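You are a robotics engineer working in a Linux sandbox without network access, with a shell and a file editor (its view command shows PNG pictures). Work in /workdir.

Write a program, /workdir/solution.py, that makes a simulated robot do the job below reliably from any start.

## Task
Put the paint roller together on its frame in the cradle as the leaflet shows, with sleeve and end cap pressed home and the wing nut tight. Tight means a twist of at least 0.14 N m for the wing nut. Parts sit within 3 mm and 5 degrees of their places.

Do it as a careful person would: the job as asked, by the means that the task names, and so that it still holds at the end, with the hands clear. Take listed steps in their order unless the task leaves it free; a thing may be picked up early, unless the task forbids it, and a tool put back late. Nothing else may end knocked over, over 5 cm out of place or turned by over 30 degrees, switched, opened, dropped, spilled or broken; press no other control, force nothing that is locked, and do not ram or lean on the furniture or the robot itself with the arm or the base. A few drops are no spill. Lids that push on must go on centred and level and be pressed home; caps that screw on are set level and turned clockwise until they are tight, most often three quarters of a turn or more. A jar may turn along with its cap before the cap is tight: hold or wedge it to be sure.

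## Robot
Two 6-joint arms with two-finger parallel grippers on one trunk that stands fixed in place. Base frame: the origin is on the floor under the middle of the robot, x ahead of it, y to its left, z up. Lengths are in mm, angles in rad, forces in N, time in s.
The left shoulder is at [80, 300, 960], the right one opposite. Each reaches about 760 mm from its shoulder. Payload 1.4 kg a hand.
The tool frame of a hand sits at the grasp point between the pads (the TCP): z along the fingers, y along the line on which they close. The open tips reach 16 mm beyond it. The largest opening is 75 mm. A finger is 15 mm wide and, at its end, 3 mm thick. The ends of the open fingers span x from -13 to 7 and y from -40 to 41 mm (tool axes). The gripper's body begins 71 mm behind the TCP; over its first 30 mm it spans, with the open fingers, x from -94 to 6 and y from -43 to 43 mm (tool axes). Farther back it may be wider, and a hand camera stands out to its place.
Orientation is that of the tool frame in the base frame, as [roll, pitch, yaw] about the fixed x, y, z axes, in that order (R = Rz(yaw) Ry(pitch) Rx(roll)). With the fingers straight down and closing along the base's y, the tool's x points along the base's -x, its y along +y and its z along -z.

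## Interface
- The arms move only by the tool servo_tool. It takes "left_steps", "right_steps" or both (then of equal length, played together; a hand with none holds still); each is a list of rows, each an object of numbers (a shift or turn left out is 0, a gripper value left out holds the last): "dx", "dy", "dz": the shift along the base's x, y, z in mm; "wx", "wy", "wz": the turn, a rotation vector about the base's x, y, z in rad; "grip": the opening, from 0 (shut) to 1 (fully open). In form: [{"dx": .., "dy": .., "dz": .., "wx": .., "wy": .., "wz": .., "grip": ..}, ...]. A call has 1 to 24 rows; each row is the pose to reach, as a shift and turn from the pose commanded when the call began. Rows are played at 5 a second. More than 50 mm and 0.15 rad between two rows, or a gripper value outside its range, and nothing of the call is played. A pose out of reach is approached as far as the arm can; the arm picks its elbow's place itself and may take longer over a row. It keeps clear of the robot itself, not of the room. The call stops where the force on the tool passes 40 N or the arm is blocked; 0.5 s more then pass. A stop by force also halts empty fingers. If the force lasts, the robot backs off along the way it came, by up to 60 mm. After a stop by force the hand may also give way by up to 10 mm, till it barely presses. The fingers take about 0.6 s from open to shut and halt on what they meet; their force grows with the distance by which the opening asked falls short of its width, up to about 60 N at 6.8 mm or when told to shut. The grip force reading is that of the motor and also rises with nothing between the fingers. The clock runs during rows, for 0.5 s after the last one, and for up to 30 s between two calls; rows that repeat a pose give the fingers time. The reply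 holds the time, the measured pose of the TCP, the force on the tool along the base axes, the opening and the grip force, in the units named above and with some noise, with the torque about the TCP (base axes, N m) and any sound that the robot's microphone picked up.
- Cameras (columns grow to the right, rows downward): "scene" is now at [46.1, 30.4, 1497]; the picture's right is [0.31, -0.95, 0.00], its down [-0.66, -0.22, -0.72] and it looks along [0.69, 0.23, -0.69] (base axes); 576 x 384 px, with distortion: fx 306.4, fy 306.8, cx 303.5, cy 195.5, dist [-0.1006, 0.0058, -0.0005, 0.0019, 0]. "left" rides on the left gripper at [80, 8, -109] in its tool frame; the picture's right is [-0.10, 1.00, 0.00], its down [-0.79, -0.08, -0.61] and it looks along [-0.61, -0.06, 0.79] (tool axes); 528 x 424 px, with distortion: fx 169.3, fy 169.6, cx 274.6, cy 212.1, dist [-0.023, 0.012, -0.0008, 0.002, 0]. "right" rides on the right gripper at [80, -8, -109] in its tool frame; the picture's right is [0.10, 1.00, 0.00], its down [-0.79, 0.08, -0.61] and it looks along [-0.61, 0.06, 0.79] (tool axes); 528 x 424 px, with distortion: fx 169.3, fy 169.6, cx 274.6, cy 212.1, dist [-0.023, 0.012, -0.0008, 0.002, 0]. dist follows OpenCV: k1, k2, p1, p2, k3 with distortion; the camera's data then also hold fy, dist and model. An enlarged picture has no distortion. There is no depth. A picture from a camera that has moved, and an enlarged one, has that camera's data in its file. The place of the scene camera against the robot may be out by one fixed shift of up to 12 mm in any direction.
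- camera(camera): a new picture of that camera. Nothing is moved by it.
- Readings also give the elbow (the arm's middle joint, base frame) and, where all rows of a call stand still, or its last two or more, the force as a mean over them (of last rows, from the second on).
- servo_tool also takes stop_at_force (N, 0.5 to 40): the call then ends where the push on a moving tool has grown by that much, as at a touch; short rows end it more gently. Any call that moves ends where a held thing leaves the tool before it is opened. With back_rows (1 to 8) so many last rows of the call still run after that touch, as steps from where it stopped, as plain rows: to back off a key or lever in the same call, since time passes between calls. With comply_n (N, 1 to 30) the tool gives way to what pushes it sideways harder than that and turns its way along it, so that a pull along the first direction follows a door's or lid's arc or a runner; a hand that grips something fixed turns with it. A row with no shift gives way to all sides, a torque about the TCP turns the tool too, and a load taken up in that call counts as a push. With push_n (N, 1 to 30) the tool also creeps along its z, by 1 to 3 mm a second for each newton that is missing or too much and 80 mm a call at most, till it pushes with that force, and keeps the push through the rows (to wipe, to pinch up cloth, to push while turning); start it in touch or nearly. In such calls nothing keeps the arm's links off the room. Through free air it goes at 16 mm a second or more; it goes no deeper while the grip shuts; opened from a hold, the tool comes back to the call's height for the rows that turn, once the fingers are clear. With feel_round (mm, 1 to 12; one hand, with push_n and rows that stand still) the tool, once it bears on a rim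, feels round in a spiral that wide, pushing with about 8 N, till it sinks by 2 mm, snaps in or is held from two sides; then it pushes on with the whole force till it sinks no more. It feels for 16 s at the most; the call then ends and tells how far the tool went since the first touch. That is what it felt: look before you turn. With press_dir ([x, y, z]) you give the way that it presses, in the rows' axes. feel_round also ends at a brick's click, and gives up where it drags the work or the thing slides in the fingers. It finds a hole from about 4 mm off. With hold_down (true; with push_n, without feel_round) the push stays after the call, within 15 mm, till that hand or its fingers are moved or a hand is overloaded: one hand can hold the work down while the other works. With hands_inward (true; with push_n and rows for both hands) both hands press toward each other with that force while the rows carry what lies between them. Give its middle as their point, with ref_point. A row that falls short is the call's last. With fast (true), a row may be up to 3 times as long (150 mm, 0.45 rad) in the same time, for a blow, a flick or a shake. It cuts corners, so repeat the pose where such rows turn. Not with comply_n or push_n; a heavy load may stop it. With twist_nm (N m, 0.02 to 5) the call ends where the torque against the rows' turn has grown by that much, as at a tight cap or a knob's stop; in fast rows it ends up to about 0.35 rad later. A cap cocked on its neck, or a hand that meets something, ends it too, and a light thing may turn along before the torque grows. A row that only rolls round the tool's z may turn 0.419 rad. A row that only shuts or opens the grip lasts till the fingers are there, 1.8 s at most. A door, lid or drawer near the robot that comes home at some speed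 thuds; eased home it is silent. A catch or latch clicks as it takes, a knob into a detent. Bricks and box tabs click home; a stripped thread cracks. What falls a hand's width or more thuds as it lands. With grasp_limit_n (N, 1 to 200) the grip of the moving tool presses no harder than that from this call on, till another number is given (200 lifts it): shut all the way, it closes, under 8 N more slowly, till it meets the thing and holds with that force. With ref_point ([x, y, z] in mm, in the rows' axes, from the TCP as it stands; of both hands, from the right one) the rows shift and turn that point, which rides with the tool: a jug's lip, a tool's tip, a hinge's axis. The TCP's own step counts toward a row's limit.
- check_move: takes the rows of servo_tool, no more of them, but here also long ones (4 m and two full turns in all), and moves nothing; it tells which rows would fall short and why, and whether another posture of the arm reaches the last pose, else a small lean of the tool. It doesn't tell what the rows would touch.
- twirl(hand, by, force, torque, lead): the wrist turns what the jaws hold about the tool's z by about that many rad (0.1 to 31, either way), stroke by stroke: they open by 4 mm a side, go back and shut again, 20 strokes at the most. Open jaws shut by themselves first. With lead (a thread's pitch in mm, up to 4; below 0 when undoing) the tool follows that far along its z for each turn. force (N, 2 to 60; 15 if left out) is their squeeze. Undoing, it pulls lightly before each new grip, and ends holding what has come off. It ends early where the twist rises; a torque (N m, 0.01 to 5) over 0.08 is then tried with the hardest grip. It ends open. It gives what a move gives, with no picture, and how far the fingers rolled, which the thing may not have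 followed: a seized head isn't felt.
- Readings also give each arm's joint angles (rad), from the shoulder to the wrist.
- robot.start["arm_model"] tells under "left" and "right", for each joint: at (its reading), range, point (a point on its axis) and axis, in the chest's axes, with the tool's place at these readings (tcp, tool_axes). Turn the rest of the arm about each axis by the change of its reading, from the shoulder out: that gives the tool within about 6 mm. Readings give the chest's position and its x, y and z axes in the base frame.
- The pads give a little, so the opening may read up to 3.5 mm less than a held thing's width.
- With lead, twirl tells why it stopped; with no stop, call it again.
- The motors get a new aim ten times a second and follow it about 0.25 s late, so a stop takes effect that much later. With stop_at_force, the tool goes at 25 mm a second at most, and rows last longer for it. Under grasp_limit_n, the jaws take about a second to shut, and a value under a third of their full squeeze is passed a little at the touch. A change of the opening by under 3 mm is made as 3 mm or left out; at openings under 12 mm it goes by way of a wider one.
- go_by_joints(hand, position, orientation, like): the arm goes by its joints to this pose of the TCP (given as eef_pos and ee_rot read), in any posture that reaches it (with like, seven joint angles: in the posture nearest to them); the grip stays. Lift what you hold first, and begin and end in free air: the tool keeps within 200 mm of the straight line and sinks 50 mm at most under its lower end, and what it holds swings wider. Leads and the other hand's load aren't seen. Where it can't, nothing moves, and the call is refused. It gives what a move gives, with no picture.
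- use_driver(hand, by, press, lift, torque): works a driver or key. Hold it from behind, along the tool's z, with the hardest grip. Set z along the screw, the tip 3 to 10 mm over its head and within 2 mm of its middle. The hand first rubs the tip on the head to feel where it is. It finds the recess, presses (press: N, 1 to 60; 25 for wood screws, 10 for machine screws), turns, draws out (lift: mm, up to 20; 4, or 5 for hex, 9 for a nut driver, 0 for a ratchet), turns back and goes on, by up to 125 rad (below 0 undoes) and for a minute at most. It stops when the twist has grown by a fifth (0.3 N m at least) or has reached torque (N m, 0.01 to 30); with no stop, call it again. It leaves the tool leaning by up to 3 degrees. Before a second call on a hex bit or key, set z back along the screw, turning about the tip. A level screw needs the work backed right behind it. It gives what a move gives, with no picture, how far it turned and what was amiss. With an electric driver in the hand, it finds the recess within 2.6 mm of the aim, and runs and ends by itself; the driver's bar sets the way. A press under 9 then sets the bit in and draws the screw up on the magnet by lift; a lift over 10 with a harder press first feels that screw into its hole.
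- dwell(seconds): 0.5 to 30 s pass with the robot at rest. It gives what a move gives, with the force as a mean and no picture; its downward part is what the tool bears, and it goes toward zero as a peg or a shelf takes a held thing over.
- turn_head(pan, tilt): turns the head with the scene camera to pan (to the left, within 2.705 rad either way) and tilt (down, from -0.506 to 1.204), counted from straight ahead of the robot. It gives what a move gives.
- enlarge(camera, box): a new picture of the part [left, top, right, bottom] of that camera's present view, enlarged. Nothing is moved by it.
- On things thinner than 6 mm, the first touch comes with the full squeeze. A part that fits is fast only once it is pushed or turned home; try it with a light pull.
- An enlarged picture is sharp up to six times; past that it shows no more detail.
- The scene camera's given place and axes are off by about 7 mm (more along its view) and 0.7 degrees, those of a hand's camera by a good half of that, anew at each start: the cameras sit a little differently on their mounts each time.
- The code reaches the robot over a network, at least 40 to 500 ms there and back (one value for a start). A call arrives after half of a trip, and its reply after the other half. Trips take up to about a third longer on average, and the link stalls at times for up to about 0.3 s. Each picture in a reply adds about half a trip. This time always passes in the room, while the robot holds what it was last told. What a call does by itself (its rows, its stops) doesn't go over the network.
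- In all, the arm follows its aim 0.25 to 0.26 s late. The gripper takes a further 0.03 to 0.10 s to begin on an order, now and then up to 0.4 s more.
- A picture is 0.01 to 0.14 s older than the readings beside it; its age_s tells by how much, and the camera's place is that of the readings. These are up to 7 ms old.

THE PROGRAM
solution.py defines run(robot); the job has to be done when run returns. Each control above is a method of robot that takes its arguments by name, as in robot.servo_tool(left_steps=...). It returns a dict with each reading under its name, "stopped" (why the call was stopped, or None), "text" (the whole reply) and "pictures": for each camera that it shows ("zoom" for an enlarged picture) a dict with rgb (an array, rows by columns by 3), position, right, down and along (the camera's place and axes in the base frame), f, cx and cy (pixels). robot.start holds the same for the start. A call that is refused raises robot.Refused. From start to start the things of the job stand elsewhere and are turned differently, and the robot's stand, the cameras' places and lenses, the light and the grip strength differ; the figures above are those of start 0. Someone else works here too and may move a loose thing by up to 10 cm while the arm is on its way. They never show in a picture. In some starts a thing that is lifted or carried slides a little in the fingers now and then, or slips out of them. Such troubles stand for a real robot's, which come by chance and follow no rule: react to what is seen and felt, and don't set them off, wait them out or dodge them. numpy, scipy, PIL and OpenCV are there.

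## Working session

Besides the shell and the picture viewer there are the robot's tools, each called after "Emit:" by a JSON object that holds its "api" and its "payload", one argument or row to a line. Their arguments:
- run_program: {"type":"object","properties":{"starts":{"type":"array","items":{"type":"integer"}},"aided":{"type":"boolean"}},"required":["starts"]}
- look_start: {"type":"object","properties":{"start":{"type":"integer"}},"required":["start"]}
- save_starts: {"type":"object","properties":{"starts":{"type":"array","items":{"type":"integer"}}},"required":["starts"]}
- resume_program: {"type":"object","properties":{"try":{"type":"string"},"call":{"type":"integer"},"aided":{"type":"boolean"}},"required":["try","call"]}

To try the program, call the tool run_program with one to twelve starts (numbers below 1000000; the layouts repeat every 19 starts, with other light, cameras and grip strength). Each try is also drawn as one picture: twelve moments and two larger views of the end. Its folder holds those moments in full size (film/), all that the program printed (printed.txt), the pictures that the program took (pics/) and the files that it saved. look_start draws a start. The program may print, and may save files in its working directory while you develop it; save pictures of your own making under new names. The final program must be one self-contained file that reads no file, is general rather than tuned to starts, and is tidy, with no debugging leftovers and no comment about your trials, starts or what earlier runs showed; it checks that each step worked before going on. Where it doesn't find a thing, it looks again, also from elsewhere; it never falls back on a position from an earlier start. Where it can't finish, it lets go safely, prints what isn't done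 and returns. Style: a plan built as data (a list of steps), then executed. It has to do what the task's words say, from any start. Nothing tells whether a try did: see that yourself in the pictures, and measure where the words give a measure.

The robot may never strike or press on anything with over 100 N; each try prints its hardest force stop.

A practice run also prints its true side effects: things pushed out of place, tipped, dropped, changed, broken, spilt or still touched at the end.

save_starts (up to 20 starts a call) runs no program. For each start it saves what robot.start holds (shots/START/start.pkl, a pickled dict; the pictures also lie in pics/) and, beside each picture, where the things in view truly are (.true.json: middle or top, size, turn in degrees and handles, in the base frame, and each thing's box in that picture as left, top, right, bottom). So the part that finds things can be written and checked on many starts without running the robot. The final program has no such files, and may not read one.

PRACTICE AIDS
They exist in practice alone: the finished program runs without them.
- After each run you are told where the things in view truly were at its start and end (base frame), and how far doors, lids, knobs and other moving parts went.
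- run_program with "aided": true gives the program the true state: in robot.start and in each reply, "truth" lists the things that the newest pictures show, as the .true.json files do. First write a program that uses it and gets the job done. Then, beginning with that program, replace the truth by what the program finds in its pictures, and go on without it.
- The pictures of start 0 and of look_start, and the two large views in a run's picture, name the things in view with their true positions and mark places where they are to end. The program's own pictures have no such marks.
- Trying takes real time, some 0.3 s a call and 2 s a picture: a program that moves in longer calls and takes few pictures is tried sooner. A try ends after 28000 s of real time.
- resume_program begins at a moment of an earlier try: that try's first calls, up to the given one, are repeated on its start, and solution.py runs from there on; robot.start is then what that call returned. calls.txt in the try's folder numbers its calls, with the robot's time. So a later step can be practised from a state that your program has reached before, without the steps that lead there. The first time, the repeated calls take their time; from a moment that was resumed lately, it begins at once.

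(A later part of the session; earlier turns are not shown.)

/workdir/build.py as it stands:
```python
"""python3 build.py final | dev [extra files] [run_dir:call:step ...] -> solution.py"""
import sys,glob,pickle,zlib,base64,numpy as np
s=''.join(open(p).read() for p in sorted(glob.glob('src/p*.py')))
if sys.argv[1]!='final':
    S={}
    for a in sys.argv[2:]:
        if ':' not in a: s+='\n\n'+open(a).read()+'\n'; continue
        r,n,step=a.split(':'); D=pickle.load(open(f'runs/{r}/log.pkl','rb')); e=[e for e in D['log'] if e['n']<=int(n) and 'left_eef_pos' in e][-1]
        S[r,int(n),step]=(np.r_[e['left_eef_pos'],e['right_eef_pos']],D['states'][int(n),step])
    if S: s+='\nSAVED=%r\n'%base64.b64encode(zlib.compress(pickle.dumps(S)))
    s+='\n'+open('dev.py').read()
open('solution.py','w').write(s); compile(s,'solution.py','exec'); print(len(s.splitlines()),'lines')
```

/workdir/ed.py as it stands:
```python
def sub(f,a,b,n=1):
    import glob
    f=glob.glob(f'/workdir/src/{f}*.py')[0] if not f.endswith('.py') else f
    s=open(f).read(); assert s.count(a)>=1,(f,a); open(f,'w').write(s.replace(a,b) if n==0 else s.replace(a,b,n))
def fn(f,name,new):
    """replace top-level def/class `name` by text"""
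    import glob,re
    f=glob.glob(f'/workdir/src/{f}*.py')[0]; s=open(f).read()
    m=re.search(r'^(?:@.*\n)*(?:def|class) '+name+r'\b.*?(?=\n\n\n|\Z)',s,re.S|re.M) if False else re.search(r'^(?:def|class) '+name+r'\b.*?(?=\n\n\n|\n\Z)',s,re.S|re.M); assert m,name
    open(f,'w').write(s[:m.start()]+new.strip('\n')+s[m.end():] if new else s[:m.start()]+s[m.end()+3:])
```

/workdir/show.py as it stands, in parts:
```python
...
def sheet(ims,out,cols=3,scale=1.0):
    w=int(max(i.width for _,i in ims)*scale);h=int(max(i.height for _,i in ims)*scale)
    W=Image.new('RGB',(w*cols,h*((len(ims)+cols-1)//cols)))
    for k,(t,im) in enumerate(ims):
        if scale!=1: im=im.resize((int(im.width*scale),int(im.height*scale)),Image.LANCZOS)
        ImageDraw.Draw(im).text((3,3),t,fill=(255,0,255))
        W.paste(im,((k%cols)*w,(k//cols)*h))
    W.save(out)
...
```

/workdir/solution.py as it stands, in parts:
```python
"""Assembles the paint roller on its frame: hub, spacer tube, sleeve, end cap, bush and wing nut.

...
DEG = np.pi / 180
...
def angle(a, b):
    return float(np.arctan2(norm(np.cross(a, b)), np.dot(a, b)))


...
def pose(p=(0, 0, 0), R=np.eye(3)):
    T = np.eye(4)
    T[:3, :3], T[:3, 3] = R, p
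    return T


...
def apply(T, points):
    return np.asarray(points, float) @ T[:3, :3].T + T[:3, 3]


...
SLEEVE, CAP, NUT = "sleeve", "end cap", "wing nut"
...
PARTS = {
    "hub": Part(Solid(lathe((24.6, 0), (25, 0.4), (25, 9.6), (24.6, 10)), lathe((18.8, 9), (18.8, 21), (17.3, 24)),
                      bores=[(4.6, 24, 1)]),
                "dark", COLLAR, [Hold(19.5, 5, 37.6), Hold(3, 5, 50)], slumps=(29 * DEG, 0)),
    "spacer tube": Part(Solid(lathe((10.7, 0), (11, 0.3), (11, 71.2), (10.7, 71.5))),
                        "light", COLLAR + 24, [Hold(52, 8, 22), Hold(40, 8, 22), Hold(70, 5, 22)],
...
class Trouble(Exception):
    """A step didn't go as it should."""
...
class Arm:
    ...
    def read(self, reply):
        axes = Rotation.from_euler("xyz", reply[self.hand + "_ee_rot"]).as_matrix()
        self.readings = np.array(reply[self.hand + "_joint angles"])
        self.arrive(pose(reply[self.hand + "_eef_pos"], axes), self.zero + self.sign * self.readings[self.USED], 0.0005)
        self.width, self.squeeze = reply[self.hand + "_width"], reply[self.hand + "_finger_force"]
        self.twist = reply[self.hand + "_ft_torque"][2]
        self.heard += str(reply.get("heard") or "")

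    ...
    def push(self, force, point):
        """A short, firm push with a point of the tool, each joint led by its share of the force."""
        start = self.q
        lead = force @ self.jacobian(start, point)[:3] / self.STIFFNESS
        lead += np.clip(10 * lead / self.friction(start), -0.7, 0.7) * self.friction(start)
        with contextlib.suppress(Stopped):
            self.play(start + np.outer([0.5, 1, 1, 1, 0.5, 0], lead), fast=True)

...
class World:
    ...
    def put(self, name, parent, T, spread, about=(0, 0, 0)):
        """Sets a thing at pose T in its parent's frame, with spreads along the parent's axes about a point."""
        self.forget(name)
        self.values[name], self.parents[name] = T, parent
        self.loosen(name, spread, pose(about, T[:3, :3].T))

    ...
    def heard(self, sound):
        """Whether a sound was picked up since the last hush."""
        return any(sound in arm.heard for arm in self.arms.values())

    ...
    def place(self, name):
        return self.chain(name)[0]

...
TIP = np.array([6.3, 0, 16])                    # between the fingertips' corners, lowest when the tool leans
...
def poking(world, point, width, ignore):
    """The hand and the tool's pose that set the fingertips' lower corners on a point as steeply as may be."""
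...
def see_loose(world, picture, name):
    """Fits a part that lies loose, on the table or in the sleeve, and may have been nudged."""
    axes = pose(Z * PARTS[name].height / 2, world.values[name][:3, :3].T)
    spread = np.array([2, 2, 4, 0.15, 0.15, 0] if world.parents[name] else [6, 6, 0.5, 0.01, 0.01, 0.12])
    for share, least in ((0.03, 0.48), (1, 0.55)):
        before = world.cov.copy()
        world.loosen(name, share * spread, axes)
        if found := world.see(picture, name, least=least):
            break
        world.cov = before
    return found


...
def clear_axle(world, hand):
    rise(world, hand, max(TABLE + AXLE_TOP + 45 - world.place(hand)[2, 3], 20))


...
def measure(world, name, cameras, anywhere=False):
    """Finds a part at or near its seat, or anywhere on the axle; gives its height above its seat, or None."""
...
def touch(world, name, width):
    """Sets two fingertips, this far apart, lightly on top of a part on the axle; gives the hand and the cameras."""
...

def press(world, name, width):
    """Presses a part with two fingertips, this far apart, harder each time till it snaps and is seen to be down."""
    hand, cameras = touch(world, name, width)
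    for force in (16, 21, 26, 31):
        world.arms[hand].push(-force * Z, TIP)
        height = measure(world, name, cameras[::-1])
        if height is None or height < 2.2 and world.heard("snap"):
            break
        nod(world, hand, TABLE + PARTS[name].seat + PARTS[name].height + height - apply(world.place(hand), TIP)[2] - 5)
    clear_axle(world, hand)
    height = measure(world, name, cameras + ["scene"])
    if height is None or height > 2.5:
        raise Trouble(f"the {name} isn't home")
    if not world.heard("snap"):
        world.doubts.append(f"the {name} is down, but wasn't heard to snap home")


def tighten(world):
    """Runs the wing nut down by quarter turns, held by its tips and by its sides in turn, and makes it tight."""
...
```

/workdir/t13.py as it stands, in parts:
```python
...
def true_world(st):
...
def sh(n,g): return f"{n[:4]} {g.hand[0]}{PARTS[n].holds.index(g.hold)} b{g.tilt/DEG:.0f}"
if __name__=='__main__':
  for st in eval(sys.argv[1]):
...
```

```bash
cd /workdir && cp -r src old/src_1540 && cat > e62.py <<'E'
from ed import *
fn('p9','press','''
def press(world, name, width):
    """Presses a part with two fingertips, this far apart, till it snaps and is seen to be down.

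    The fingertips may slide off in a push, so they are set on anew for each harder one.
    """
    for force in (16, 21, 26, 31):
        hand, cameras = touch(world, name, width)
        world.arms[hand].push(-force * Z, TIP)
        clear_axle(world, hand)
        height = measure(world, name, cameras + ["scene"])
        if height is None or height < 2.2 and world.heard("snap"):
            break
    if height is None or height > 2.5:
        raise Trouble(f"the {name} isn't home")
    if not world.heard("snap"):
        world.doubts.append(f"the {name} is down, but wasn't heard to snap home")
''')
sub('p8','''    for share, least in ((0.03, 0.48), (1, 0.55)):
''','''    faint = 0.08 * (name == NUT)        # it shines, which hides some of its edges
    for share, least in ((0.03, 0.48 - faint), (1, 0.55 - faint)):
''')
E
python3 e62.py && cat > t59.py <<'E'
exec(open('t13.py').read().split("if __name__")[0])
for st in range(19):
    w=true_world(st); out=[]
    for n in ('hub','spacer tube'): w.put(n,'axle',pose(Z*PARTS[n].seat),np.zeros(6))
    for n,width in ((SLEEVE,42),(CAP,24)):
        for up in (10,4,0):
            w.put(n,'axle',pose(Z*(PARTS[n].seat+up)),np.zeros(6)); top=apply(w.place(n),Z*PARTS[n].height)
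            h,T=poking(w,top,width,[n]); out.append(f'{h[0]}{angle(T[:3,2],-Z)/DEG:.0f}')
    print(st,*out,end=' | ')
E
python3 t59.py; echo; python3 build.py final && cp solution.py old/final_1635.py && awk 'length>120' solution.py; python3 -c "import solution"; diff old/final_1540.py solution.py
```

```text
0 l50 l50 l50 l52 l50 l50 | 1 l40 l40 l40 l43 l43 l40 | 2 r40 r38 r38 r40 r40 r40 | 3 l40 l40 l40 l43 l43 l40 | 4 l28 l28 l28 l30 l30 l28 | 5 r43 r43 r43 r45 r45 r43 | 6 l35 l35 l35 l38 l38 l35 | 7 l45 l45 l43 l45 l45 l45 | 8 r40 r38 r38 r40 r40 r40 | 9 l38 l38 l38 l40 l38 l38 | 10 l38 l38 l38 l40 l38 l38 | 11 l40 l40 l40 l43 l43 l40 | 12 l23 l23 l23 l25 l23 l23 | 13 r25 r25 r25 r28 r28 r25 | 14 l35 l35 l35 l38 l38 l35 | 15 r43 r43 r43 r45 r45 r43 | 16 r40 r38 r38 r40 r40 r40 | 17 r40 r38 r38 r40 r40 r40 | 18 r40 r38 r38 r40 r40 r40 | 
2199 lines
1550c1550,1551
<     for share, least in ((0.03, 0.48), (1, 0.55)):
---
>     faint = 0.08 * (name == NUT)        # it shines, which hides some of its edges
>     for share, least in ((0.03, 0.48 - faint), (1, 0.55 - faint)):
2061,2062c2062,2065
<     """Presses a part with two fingertips, this far apart, harder each time till it snaps and is seen to be down."""
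<     hand, cameras = touch(world, name, width)
---
>     """Presses a part with two fingertips, this far apart, till it snaps and is seen to be down.
> 
>     The fingertips may slide off in a push, so they are set on anew for each harder one.
>     """
2063a2067
>         hand, cameras = touch(world, name, width)
2065c2069,2070
<         height = measure(world, name, cameras[::-1])
---
>         clear_axle(world, hand)
>         height = measure(world, name, cameras + ["scene"])
2068,2070d2072
<         nod(world, hand, TABLE + PARTS[name].seat + PARTS[name].height + height - apply(world.place(hand), TIP)[2] - 5)
<     clear_axle(world, hand)
<     height = measure(world, name, cameras + ["scene"])
```

Emit:
{"api": "run_program", "payload": {
  "starts": [152,153,154,155,156,158,161,163,164,167,168,170]
}}

```text
start 152: the program ran to its end; ended at 1380 s after 749 calls; force stops 0; side effects: none; picture: runs/055_start152/film.png
truly, at the start (base frame, mm): roller hub middle [463.0, -45.0, 752.0], turned -159.0 degrees; spacer tube middle [452.0, 207.0, 776.0], turned 96.0 degrees; brass bush middle [500.0, -109.0, 744.0], turned 44.0 degrees; roller sleeve middle [603.0, 357.0, 768.0], turned 129.0 degrees; roller end cap middle [505.0, 101.0, 753.0], turned -31.0 degrees; wing nut middle [597.0, -27.0, 749.0], turned 149.0 degrees; paint stirring stick middle [548.0, -590.0, 912.0], turned -93.0 degrees; roller frame middle [660.0, -7.0, 846.0], turned -90.0 degrees
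truly, at the end (base frame, mm): roller hub middle [660.0, 96.0, 805.0], turned -140.0 degrees; spacer tube middle [660.0, 96.0, 853.0], turned 88.0 degrees; brass bush middle [660.0, 96.0, 920.0], turned 62.0 degrees; roller sleeve middle [660.0, 96.0, 853.0], turned 149.0 degrees; roller end cap middle [660.0, 96.0, 902.0], turned -17.0 degrees; wing nut middle [660.0, 95.0, 936.0], turned 126.0 degrees; paint stirring stick middle [548.0, -590.0, 912.0], turned -93.0 degrees
truly, parts that move: desk fan speed dial turns from 0 (shut) to 120 (open) degrees: 0 at the start, 0 to 0 on the way, 0 at the end
find_top: the sleeve isn't where it was
The roller is assembled and its wing nut is tight.

start 153: the program ran to its end; ended at 1174 s after 710 calls; force stops 0; side effects: none; picture: runs/055_start153/film.png
truly, at the start (base frame, mm): roller hub middle [501.0, 89.0, 752.0], turned 46.0 degrees; spacer tube middle [515.0, 360.0, 776.0], turned 132.0 degrees; brass bush middle [498.0, -17.0, 744.0], turned 103.0 degrees; roller sleeve middle [475.0, 237.0, 768.0], turned 65.0 degrees; roller end cap middle [539.0, -135.0, 753.0], turned -18.0 degrees; wing nut middle [384.0, -145.0, 749.0], turned 72.0 degrees; paint stirring stick middle [498.0, -590.0, 912.0], turned -93.0 degrees; roller frame middle [610.0, -7.0, 846.0], turned -90.0 degrees; paint roller leaflet middle [779.0, 137.0, 873.0], turned -92.0 degrees
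truly, at the end (base frame, mm): roller hub middle [610.0, 95.0, 805.0], turned 58.0 degrees; spacer tube middle [610.0, 95.0, 853.0], turned 101.0 degrees; brass bush middle [610.0, 95.0, 920.0], turned 124.0 degrees; roller sleeve middle [610.0, 95.0, 853.0], turned 42.0 degrees; roller end cap middle [610.0, 95.0, 902.0], turned -46.0 degrees; wing nut middle [610.0, 95.0, 936.0], turned 124.0 degrees; paint stirring stick middle [498.0, -590.0, 912.0], turned -93.0 degrees
truly, parts that move: desk fan speed dial turns from 0 (shut) to 120 (open) degrees: 0 at the start, 0 to 0 on the way, 0 at the end
mount: the hub isn't where it was
The roller is assembled and its wing nut is tight.

start 154: the program ran to its end; ended at 1134 s after 768 calls; force stops 0; side effects: none; picture: runs/055_start154/film.png
truly, at the start (base frame, mm): roller hub middle [500.0, 86.0, 752.0], turned -103.0 degrees; spacer tube middle [629.0, 37.0, 776.0], turned 171.0 degrees; brass bush middle [440.0, -352.0, 744.0], turned -63.0 degrees; roller sleeve middle [526.0, 299.0, 768.0], turned -39.0 degrees; roller end cap middle [407.0, 116.0, 753.0], turned -95.0 degrees; wing nut middle [406.0, -122.0, 749.0], turned 159.0 degrees; roller frame middle [560.0, -107.0, 846.0], turned -90.0 degrees; desk fan speed dial middle [687.0, -592.0, 957.0], turned to 0.0 degrees (shut 0.0, open 120.0)
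truly, at the end (base frame, mm): roller hub middle [560.0, -5.0, 805.0], turned -106.0 degrees; spacer tube middle [560.0, -5.0, 853.0], turned -170.0 degrees; brass bush middle [560.0, -5.0, 920.0], turned -22.0 degrees; roller sleeve middle [560.0, -5.0, 853.0], turned -114.0 degrees; roller end cap middle [560.0, -5.0, 902.0], turned -140.0 degrees; wing nut middle [560.0, -5.0, 936.0], turned 117.0 degrees; roller frame middle [560.0, -107.0, 846.0], turned -90.0 degrees; paint stirring stick middle [448.0, -690.0, 912.0], turned -93.0 degrees
truly, parts that move: desk fan speed dial turns from 0 (shut) to 120 (open) degrees: 0 at the start, 0 to 0 on the way, 0 at the end; top left paint counter drawer slides from 0 (shut) to 475 (open) mm: 0 at the start, 0 to 0 on the way, 0 at the end; second left paint counter drawer slides from 0 (shut) to 475 (open) mm: 0 at the start, 0 to 0 on the way, 0 at the end; desk fan vanes turns from 0 (shut) to 180 (open) degrees: 0 at the start, 0 to 0 on the way, 0 at the end
mount: the wing nut has moved
The roller is assembled and its wing nut is tight.

start 155: the program ran to its end; ended at 1117 s after 708 calls; force stops 0; side effects: none; picture: runs/055_start155/film.png
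truly, at the start (base frame, mm): roller hub middle [508.0, 154.0, 752.0], turned -104.0 degrees; spacer tube middle [478.0, 230.0, 776.0], turned -55.0 degrees; brass bush middle [495.0, -22.0, 744.0], turned 39.0 degrees; roller sleeve middle [620.0, 377.0, 768.0], turned 106.0 degrees; roller end cap middle [553.0, 252.0, 753.0], turned -20.0 degrees; wing nut middle [453.0, 65.0, 749.0], turned -125.0 degrees; paint stirring stick middle [498.0, -590.0, 912.0], turned -93.0 degrees; roller frame middle [610.0, -7.0, 846.0], turned -90.0 degrees; paint roller leaflet middle [795.0, 90.0, 873.0], turned -93.0 degrees
truly, at the end (base frame, mm): roller hub middle [610.0, 95.0, 805.0], turned -136.0 degrees; spacer tube middle [610.0, 95.0, 853.0], turned -69.0 degrees; brass bush middle [610.0, 95.0, 920.0], turned 53.0 degrees; roller sleeve middle [610.0, 95.0, 853.0], turned -128.0 degrees; roller end cap middle [610.0, 95.0, 902.0], turned 7.0 degrees; wing nut middle [610.0, 95.0, 936.0], turned 124.0 degrees; paint stirring stick middle [498.0, -590.0, 912.0], turned -93.0 degrees
truly, parts that move: desk fan speed dial turns from 0 (shut) to 120 (open) degrees: 0 at the start, 0 to 0 on the way, 0 at the end
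find_top: stopped in row 6 (left hand): the held thing left the tool; the commanded pose is now the measured one
The roller is assembled and its wing nut is tight.

start 156: the program ran to its end; ended at 1324 s after 734 calls; force stops 0; side effects: none; picture: runs/055_start156/film.png
truly, at the start (base frame, mm): roller hub middle [407.0, 146.0, 752.0], turned 66.0 degrees; spacer tube middle [540.0, 285.0, 776.0], turned -116.0 degrees; brass bush middle [415.0, -44.0, 744.0], turned -29.0 degrees; roller sleeve middle [401.0, 276.0, 768.0], turned -174.0 degrees; roller end cap middle [388.0, -121.0, 753.0], turned 49.0 degrees; wing nut middle [460.0, -130.0, 749.0], turned -175.0 degrees; roller frame middle [560.0, 43.0, 846.0], turned -90.0 degrees; paint stirring stick middle [448.0, -540.0, 912.0], turned -93.0 degrees; desk fan speed dial middle [687.0, -442.0, 957.0], turned to 0.0 degrees (shut 0.0, open 120.0); top left paint counter drawer middle [576.0, -560.0, 779.0], slid to 0.0 (shut 0.0, open 475.0); desk fan middle [753.0, -418.0, 1109.0], turned -70.0 degrees; paint roller leaflet middle [772.0, 64.0, 873.0], turned -89.0 degrees
truly, at the end (base frame, mm): roller hub middle [561.0, 145.0, 805.0], turned 61.0 degrees; spacer tube middle [561.0, 145.0, 853.0], turned -141.0 degrees; brass bush middle [561.0, 145.0, 920.0], turned 3.0 degrees; roller sleeve middle [561.0, 145.0, 853.0], turned -97.0 degrees; roller end cap middle [561.0, 145.0, 902.0], turned 74.0 degrees; wing nut middle [560.0, 145.0, 936.0], turned 130.0 degrees; paint stirring stick middle [448.0, -540.0, 912.0], turned -93.0 degrees
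truly, parts that move: desk fan speed dial turns from 0 (shut) to 120 (open) degrees: 0 at the start, 0 to 0 on the way, 0 at the end; top left paint counter drawer slides from 0 (shut) to 475 (open) mm: 0 at the start, 0 to 0 on the way, 0 at the end
mount: stopped in row 6 (left hand): the held thing left the tool; the commanded pose is now the measured one
The roller is assembled and its wing nut is tight.

start 158: the program ran to its end; ended at 1349 s after 713 calls; force stops 0; side effects: none; picture: runs/055_start158/film.png
truly, at the start (base frame, mm): roller hub middle [554.0, 176.0, 752.0], turned 119.0 degrees; spacer tube middle [442.0, 204.0, 776.0], turned -82.0 degrees; brass bush middle [414.0, -190.0, 744.0], turned -79.0 degrees; roller sleeve middle [458.0, 338.0, 768.0], turned -130.0 degrees; roller end cap middle [468.0, -127.0, 753.0], turned -61.0 degrees; wing nut middle [461.0, 150.0, 749.0], turned -88.0 degrees; roller frame middle [560.0, -57.0, 846.0], turned -90.0 degrees; paint stirring stick middle [448.0, -640.0, 912.0], turned -93.0 degrees; desk fan speed dial middle [687.0, -542.0, 957.0], turned to 0.0 degrees (shut 0.0, open 120.0); top left paint counter drawer middle [576.0, -660.0, 779.0], slid to 0.0 (shut 0.0, open 475.0); paint roller leaflet middle [756.0, 76.0, 873.0], turned -97.0 degrees; desk fan middle [753.0, -518.0, 1109.0], turned -70.0 degrees
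truly, at the end (base frame, mm): roller hub middle [560.0, 45.0, 805.0], turned 63.0 degrees; spacer tube middle [560.0, 45.0, 853.0], turned -98.0 degrees; brass bush middle [560.0, 45.0, 921.0], turned -99.0 degrees; roller sleeve middle [560.0, 45.0, 853.0], turned 113.0 degrees; roller end cap middle [560.0, 45.0, 903.0], turned -26.0 degrees; wing nut middle [560.0, 45.0, 936.0], turned 60.0 degrees; paint stirring stick middle [448.0, -640.0, 912.0], turned -93.0 degrees; roller frame middle [560.0, -57.0, 846.0], turned -90.0 degrees
truly, parts that move: desk fan speed dial turns from 0 (shut) to 120 (open) degrees: 0 at the start, 0 to 0 on the way, 0 at the end; top left paint counter drawer slides from 0 (shut) to 475 (open) mm: 0 at the start, 0 to 0 on the way, 0 at the end
mount: the bush isn't where it was
The roller is assembled and its wing nut is tight.

start 161: the program ran to its end; ended at 1185 s after 706 calls; force stops 0; side effects: none; picture: runs/055_start161/film.png
truly, at the start (base frame, mm): roller hub middle [459.0, 145.0, 752.0], turned -13.0 degrees; spacer tube middle [456.0, 203.0, 776.0], turned 14.0 degrees; brass bush middle [436.0, -111.0, 744.0], turned -87.0 degrees; roller sleeve middle [493.0, 303.0, 768.0], turned 6.0 degrees; roller end cap middle [502.0, -79.0, 753.0], turned 72.0 degrees; wing nut middle [511.0, 27.0, 749.0], turned -76.0 degrees; paint stirring stick middle [498.0, -540.0, 912.0], turned -93.0 degrees; roller frame middle [610.0, 43.0, 846.0], turned -90.0 degrees; top left paint counter drawer middle [626.0, -560.0, 779.0], slid to 0.0 (shut 0.0, open 475.0); paint roller leaflet middle [830.0, 264.0, 873.0], turned -86.0 degrees
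truly, at the end (base frame, mm): roller hub middle [610.0, 146.0, 805.0], turned -57.0 degrees; spacer tube middle [610.0, 146.0, 853.0], turned 15.0 degrees; brass bush middle [610.0, 146.0, 920.0], turned -50.0 degrees; roller sleeve middle [610.0, 146.0, 853.0], turned -4.0 degrees; roller end cap middle [610.0, 146.0, 902.0], turned 58.0 degrees; wing nut middle [610.0, 145.0, 936.0], turned 74.0 degrees; paint stirring stick middle [498.0, -540.0, 912.0], turned -93.0 degrees
truly, parts that move: top left paint counter drawer slides from 0 (shut) to 475 (open) mm: 0 at the start, 0 to 0 on the way, 0 at the end; desk fan speed dial turns from 0 (shut) to 120 (open) degrees: 0 at the start, 0 to 0 on the way, 0 at the end
find_top: the sleeve isn't where it was
The roller is assembled and its wing nut is tight.

start 163: the program ran to its end; ended at 1184 s after 678 calls; force stops 0; side effects: none; picture: runs/055_start163/film.png
truly, at the start (base frame, mm): roller hub middle [445.0, 103.0, 752.0], turned -52.0 degrees; spacer tube middle [577.0, 375.0, 776.0], turned -83.0 degrees; brass bush middle [524.0, 163.0, 744.0], turned 123.0 degrees; roller sleeve middle [552.0, 260.0, 768.0], turned -21.0 degrees; roller end cap middle [439.0, -41.0, 753.0], turned 114.0 degrees; wing nut middle [529.0, -67.0, 749.0], turned -1.0 degrees; paint stirring stick middle [498.0, -590.0, 912.0], turned -93.0 degrees; roller frame middle [610.0, -7.0, 846.0], turned -90.0 degrees
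truly, at the end (base frame, mm): roller hub middle [610.0, 95.0, 805.0], turned -42.0 degrees; spacer tube middle [610.0, 96.0, 853.0], turned -114.0 degrees; brass bush middle [610.0, 95.0, 920.0], turned 123.0 degrees; roller sleeve middle [610.0, 95.0, 853.0], turned -16.0 degrees; roller end cap middle [610.0, 95.0, 902.0], turned 125.0 degrees; wing nut middle [610.0, 95.0, 936.0], turned 128.0 degrees; paint stirring stick middle [498.0, -590.0, 912.0], turned -93.0 degrees
truly, parts that move: desk fan speed dial turns from 0 (shut) to 120 (open) degrees: 0 at the start, 0 to 0 on the way, 0 at the end
The roller is assembled and its wing nut is tight.

start 164: the program ran to its end; ended at 1232 s after 692 calls; force stops 0; side effects: none; picture: runs/055_start164/film.png
truly, at the start (base frame, mm): roller hub middle [543.0, 191.0, 752.0], turned 159.0 degrees; spacer tube middle [405.0, -122.0, 776.0], turned -15.0 degrees; brass bush middle [584.0, 55.0, 744.0], turned -179.0 degrees; roller sleeve middle [347.0, 230.0, 768.0], turned 1.0 degrees; roller end cap middle [379.0, 57.0, 753.0], turned -82.0 degrees; wing nut middle [358.0, 136.0, 749.0], turned 97.0 degrees; roller frame middle [510.0, -7.0, 846.0], turned -90.0 degrees; paint stirring stick middle [398.0, -590.0, 912.0], turned -93.0 degrees; paint roller leaflet middle [737.0, 64.0, 873.0], turned -83.0 degrees; desk fan speed dial middle [637.0, -492.0, 957.0], turned to 0.0 degrees (shut 0.0, open 120.0); top left paint counter drawer middle [526.0, -610.0, 779.0], slid to 0.0 (shut 0.0, open 475.0)
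truly, at the end (base frame, mm): roller hub middle [510.0, 95.0, 805.0], turned 175.0 degrees; spacer tube middle [510.0, 95.0, 853.0], turned -32.0 degrees; brass bush middle [510.0, 95.0, 920.0], turned -155.0 degrees; roller sleeve middle [510.0, 95.0, 853.0], turned 161.0 degrees; roller end cap middle [510.0, 95.0, 902.0], turned -90.0 degrees; wing nut middle [510.0, 95.0, 936.0], turned 65.0 degrees; paint stirring stick middle [398.0, -590.0, 912.0], turned -93.0 degrees; roller frame middle [510.0, -7.0, 846.0], turned -90.0 degrees
truly, parts that move: desk fan speed dial turns from 0 (shut) to 120 (open) degrees: 0 at the start, 0 to 0 on the way, 0 at the end; top left paint counter drawer slides from 0 (shut) to 475 (open) mm: 0 at the start, 0 to 0 on the way, 0 at the end
The roller is assembled and its wing nut is tight.

start 167: the program ran to its end; ended at 1278 s after 759 calls; force stops 0; side effects: none; picture: runs/055_start167/film.png
truly, at the start (base frame, mm): roller hub middle [504.0, 219.0, 752.0], turned -134.0 degrees; spacer tube middle [500.0, -2.0, 776.0], turned 77.0 degrees; brass bush middle [491.0, -214.0, 744.0], turned -156.0 degrees; roller sleeve middle [505.0, 100.0, 768.0], turned 154.0 degrees; roller end cap middle [484.0, -127.0, 753.0], turned 61.0 degrees; wing nut middle [515.0, -57.0, 749.0], turned -169.0 degrees; roller frame middle [610.0, -157.0, 846.0], turned -90.0 degrees; paint stirring stick middle [498.0, -740.0, 912.0], turned -93.0 degrees
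truly, at the end (base frame, mm): roller hub middle [610.0, -55.0, 805.0], turned -162.0 degrees; spacer tube middle [610.0, -55.0, 853.0], turned 95.0 degrees; brass bush middle [610.0, -55.0, 920.0], turned -141.0 degrees; roller sleeve middle [610.0, -55.0, 853.0], turned -118.0 degrees; roller end cap middle [610.0, -55.0, 902.0], turned 58.0 degrees; wing nut middle [610.0, -55.0, 936.0], turned 110.0 degrees; roller frame middle [610.0, -157.0, 846.0], turned -90.0 degrees
The roller is assembled and its wing nut is tight.

start 168: the program ran to its end; ended at 1305 s after 712 calls; force stops 0; side effects: none; picture: runs/055_start168/film.png
truly, at the start (base frame, mm): roller hub middle [515.0, 165.0, 752.0], turned 7.0 degrees; spacer tube middle [473.0, 47.0, 776.0], turned -159.0 degrees; brass bush middle [430.0, -159.0, 744.0], turned -15.0 degrees; roller sleeve middle [635.0, 95.0, 768.0], turned 95.0 degrees; roller end cap middle [382.0, 4.0, 753.0], turned -61.0 degrees; wing nut middle [522.0, -322.0, 749.0], turned -177.0 degrees; roller frame middle [560.0, -107.0, 846.0], turned -90.0 degrees; desk fan speed dial middle [687.0, -592.0, 957.0], turned to 0.0 degrees (shut 0.0, open 120.0)
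truly, at the end (base frame, mm): roller hub middle [560.0, -5.0, 805.0], turned -8.0 degrees; spacer tube middle [560.0, -5.0, 853.0], turned -170.0 degrees; brass bush middle [560.0, -5.0, 920.0], turned 6.0 degrees; roller sleeve middle [560.0, -5.0, 853.0], turned -20.0 degrees; roller end cap middle [560.0, -5.0, 902.0], turned -61.0 degrees; wing nut middle [560.0, -5.0, 936.0], turned 121.0 degrees; roller frame middle [560.0, -107.0, 846.0], turned -90.0 degrees; paint stirring stick middle [448.0, -690.0, 912.0], turned -93.0 degrees
truly, parts that move: desk fan speed dial turns from 0 (shut) to 120 (open) degrees: 0 at the start, 0 to 0 on the way, 0 at the end; desk fan vanes turns from 0 (shut) to 180 (open) degrees: 0 at the start, 0 to 0 on the way, 0 at the end; top left paint counter drawer slides from 0 (shut) to 475 (open) mm: 0 at the start, 0 to 0 on the way, 0 at the end; second left paint counter drawer slides from 0 (shut) to 475 (open) mm: 0 at the start, 0 to 0 on the way, 0 at the end
The roller is assembled and its wing nut is tight.

start 170: the program ran to its end; ended at 1184 s after 723 calls; force stops 0; side effects: none; picture: runs/055_start170/film.png
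truly, at the start (base frame, mm): roller hub middle [421.0, 61.0, 752.0], turned -132.0 degrees; spacer tube middle [695.0, 302.0, 776.0], turned 4.0 degrees; brass bush middle [372.0, 150.0, 744.0], turned -66.0 degrees; roller sleeve middle [517.0, 163.0, 768.0], turned 171.0 degrees; roller end cap middle [402.0, -225.0, 753.0], turned 148.0 degrees; wing nut middle [478.0, -47.0, 749.0], turned 45.0 degrees; roller frame middle [560.0, -107.0, 846.0], turned -90.0 degrees; paint stirring stick middle [448.0, -690.0, 912.0], turned -93.0 degrees; desk fan speed dial middle [687.0, -592.0, 957.0], turned to 0.0 degrees (shut 0.0, open 120.0)
truly, at the end (base frame, mm): roller hub middle [560.0, -5.0, 805.0], turned -151.0 degrees; spacer tube middle [560.0, -5.0, 853.0], turned -25.0 degrees; brass bush middle [560.0, -5.0, 920.0], turned -65.0 degrees; roller sleeve middle [560.0, -5.0, 853.0], turned -128.0 degrees; roller end cap middle [560.0, -5.0, 902.0], turned 164.0 degrees; wing nut middle [560.0, -5.0, 936.0], turned 59.0 degrees; roller frame middle [560.0, -107.0, 846.0], turned -90.0 degrees; paint stirring stick middle [448.0, -690.0, 912.0], turned -93.0 degrees
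truly, parts that move: desk fan speed dial turns from 0 (shut) to 120 (open) degrees: 0 at the start, 0 to 0 on the way, 0 at the end; top left paint counter drawer slides from 0 (shut) to 475 (open) mm: 0 at the start, 0 to 0 on the way, 0 at the end
find_top: the end cap isn't where it was
The roller is assembled and its wing nut is tight.
```

```bash
cd /workdir && cmp solution.py runs/055_start170/solution.py && echo same-as-run; grep -n -i "open(\|truth\|pickle\|imwrite\|\.save(\|debug\|trial run\|start [0-9]" solution.py; grep -n "print(" solution.py; python3 - <<'E'
import glob
from PIL import Image
from show import sheet
ims=[]
for r in sorted(glob.glob('runs/055_*')):
    f=sorted(glob.glob(r+'/pics/*.png'),key=lambda f:int(f.split('/')[-1].split('_')[0]))[-4]
    ims.append((r[9:],Image.open(f).convert('RGB')))
sheet(ims,'v/m1.png',4,0.75)
E
```

```text
same-as-run
2182:                print(f"{step.__name__}: {mishap}")
2195:        print("Not done:", step.__name__, *details[:1])
2197:        print("Not sure:", doubt)
2199:        print("The roller is assembled and its wing nut is tight.")
```

View /workdir/v/m1.png

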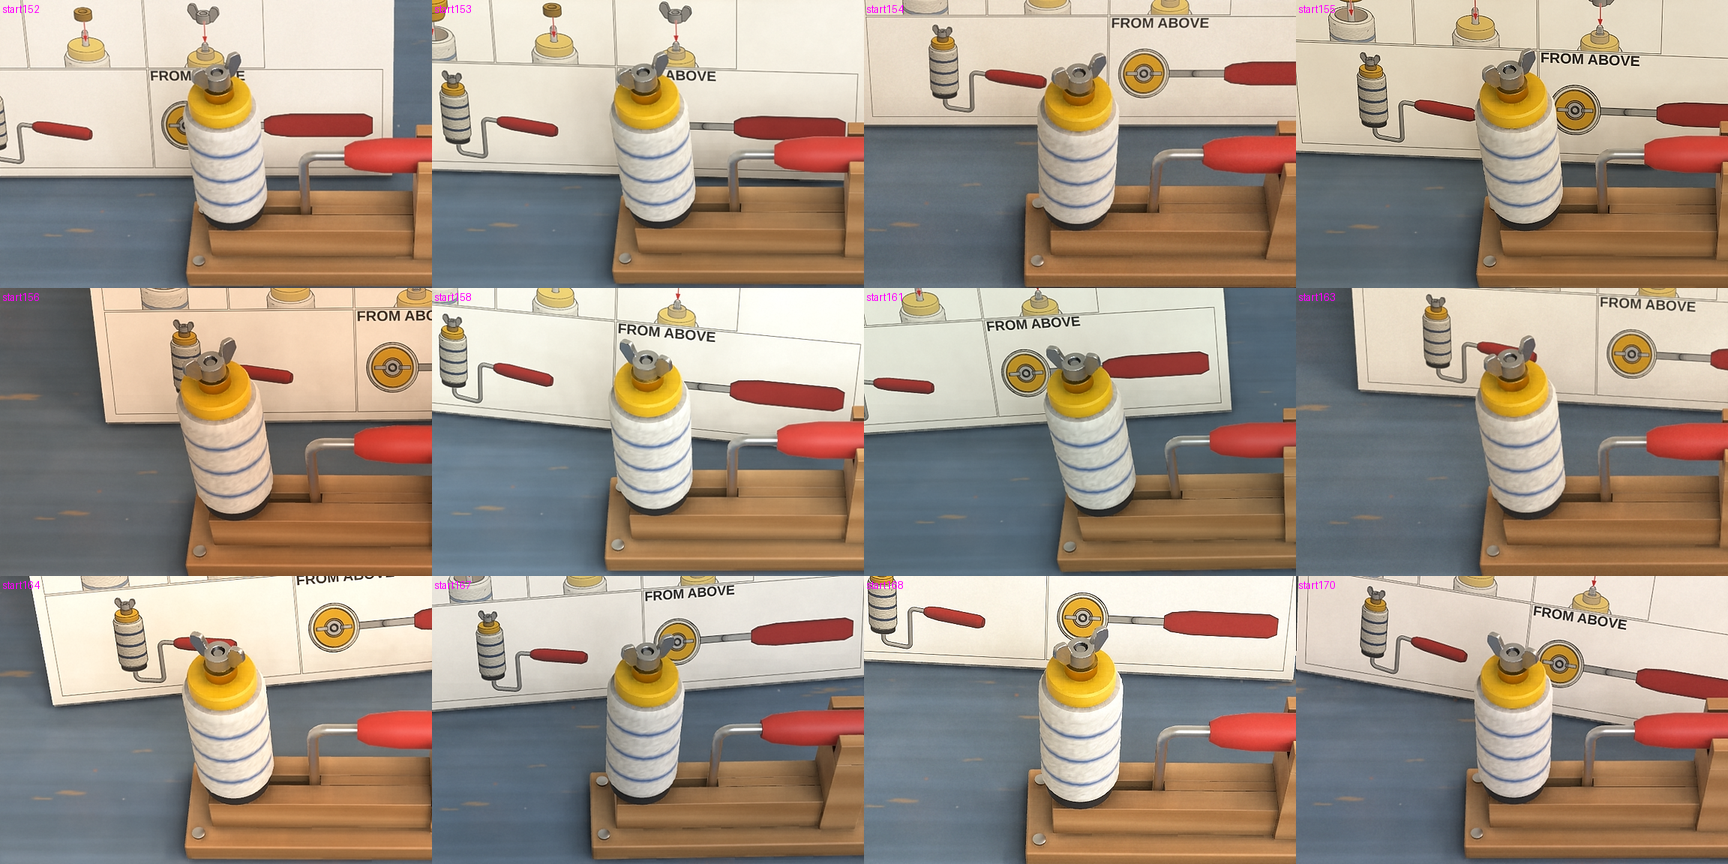

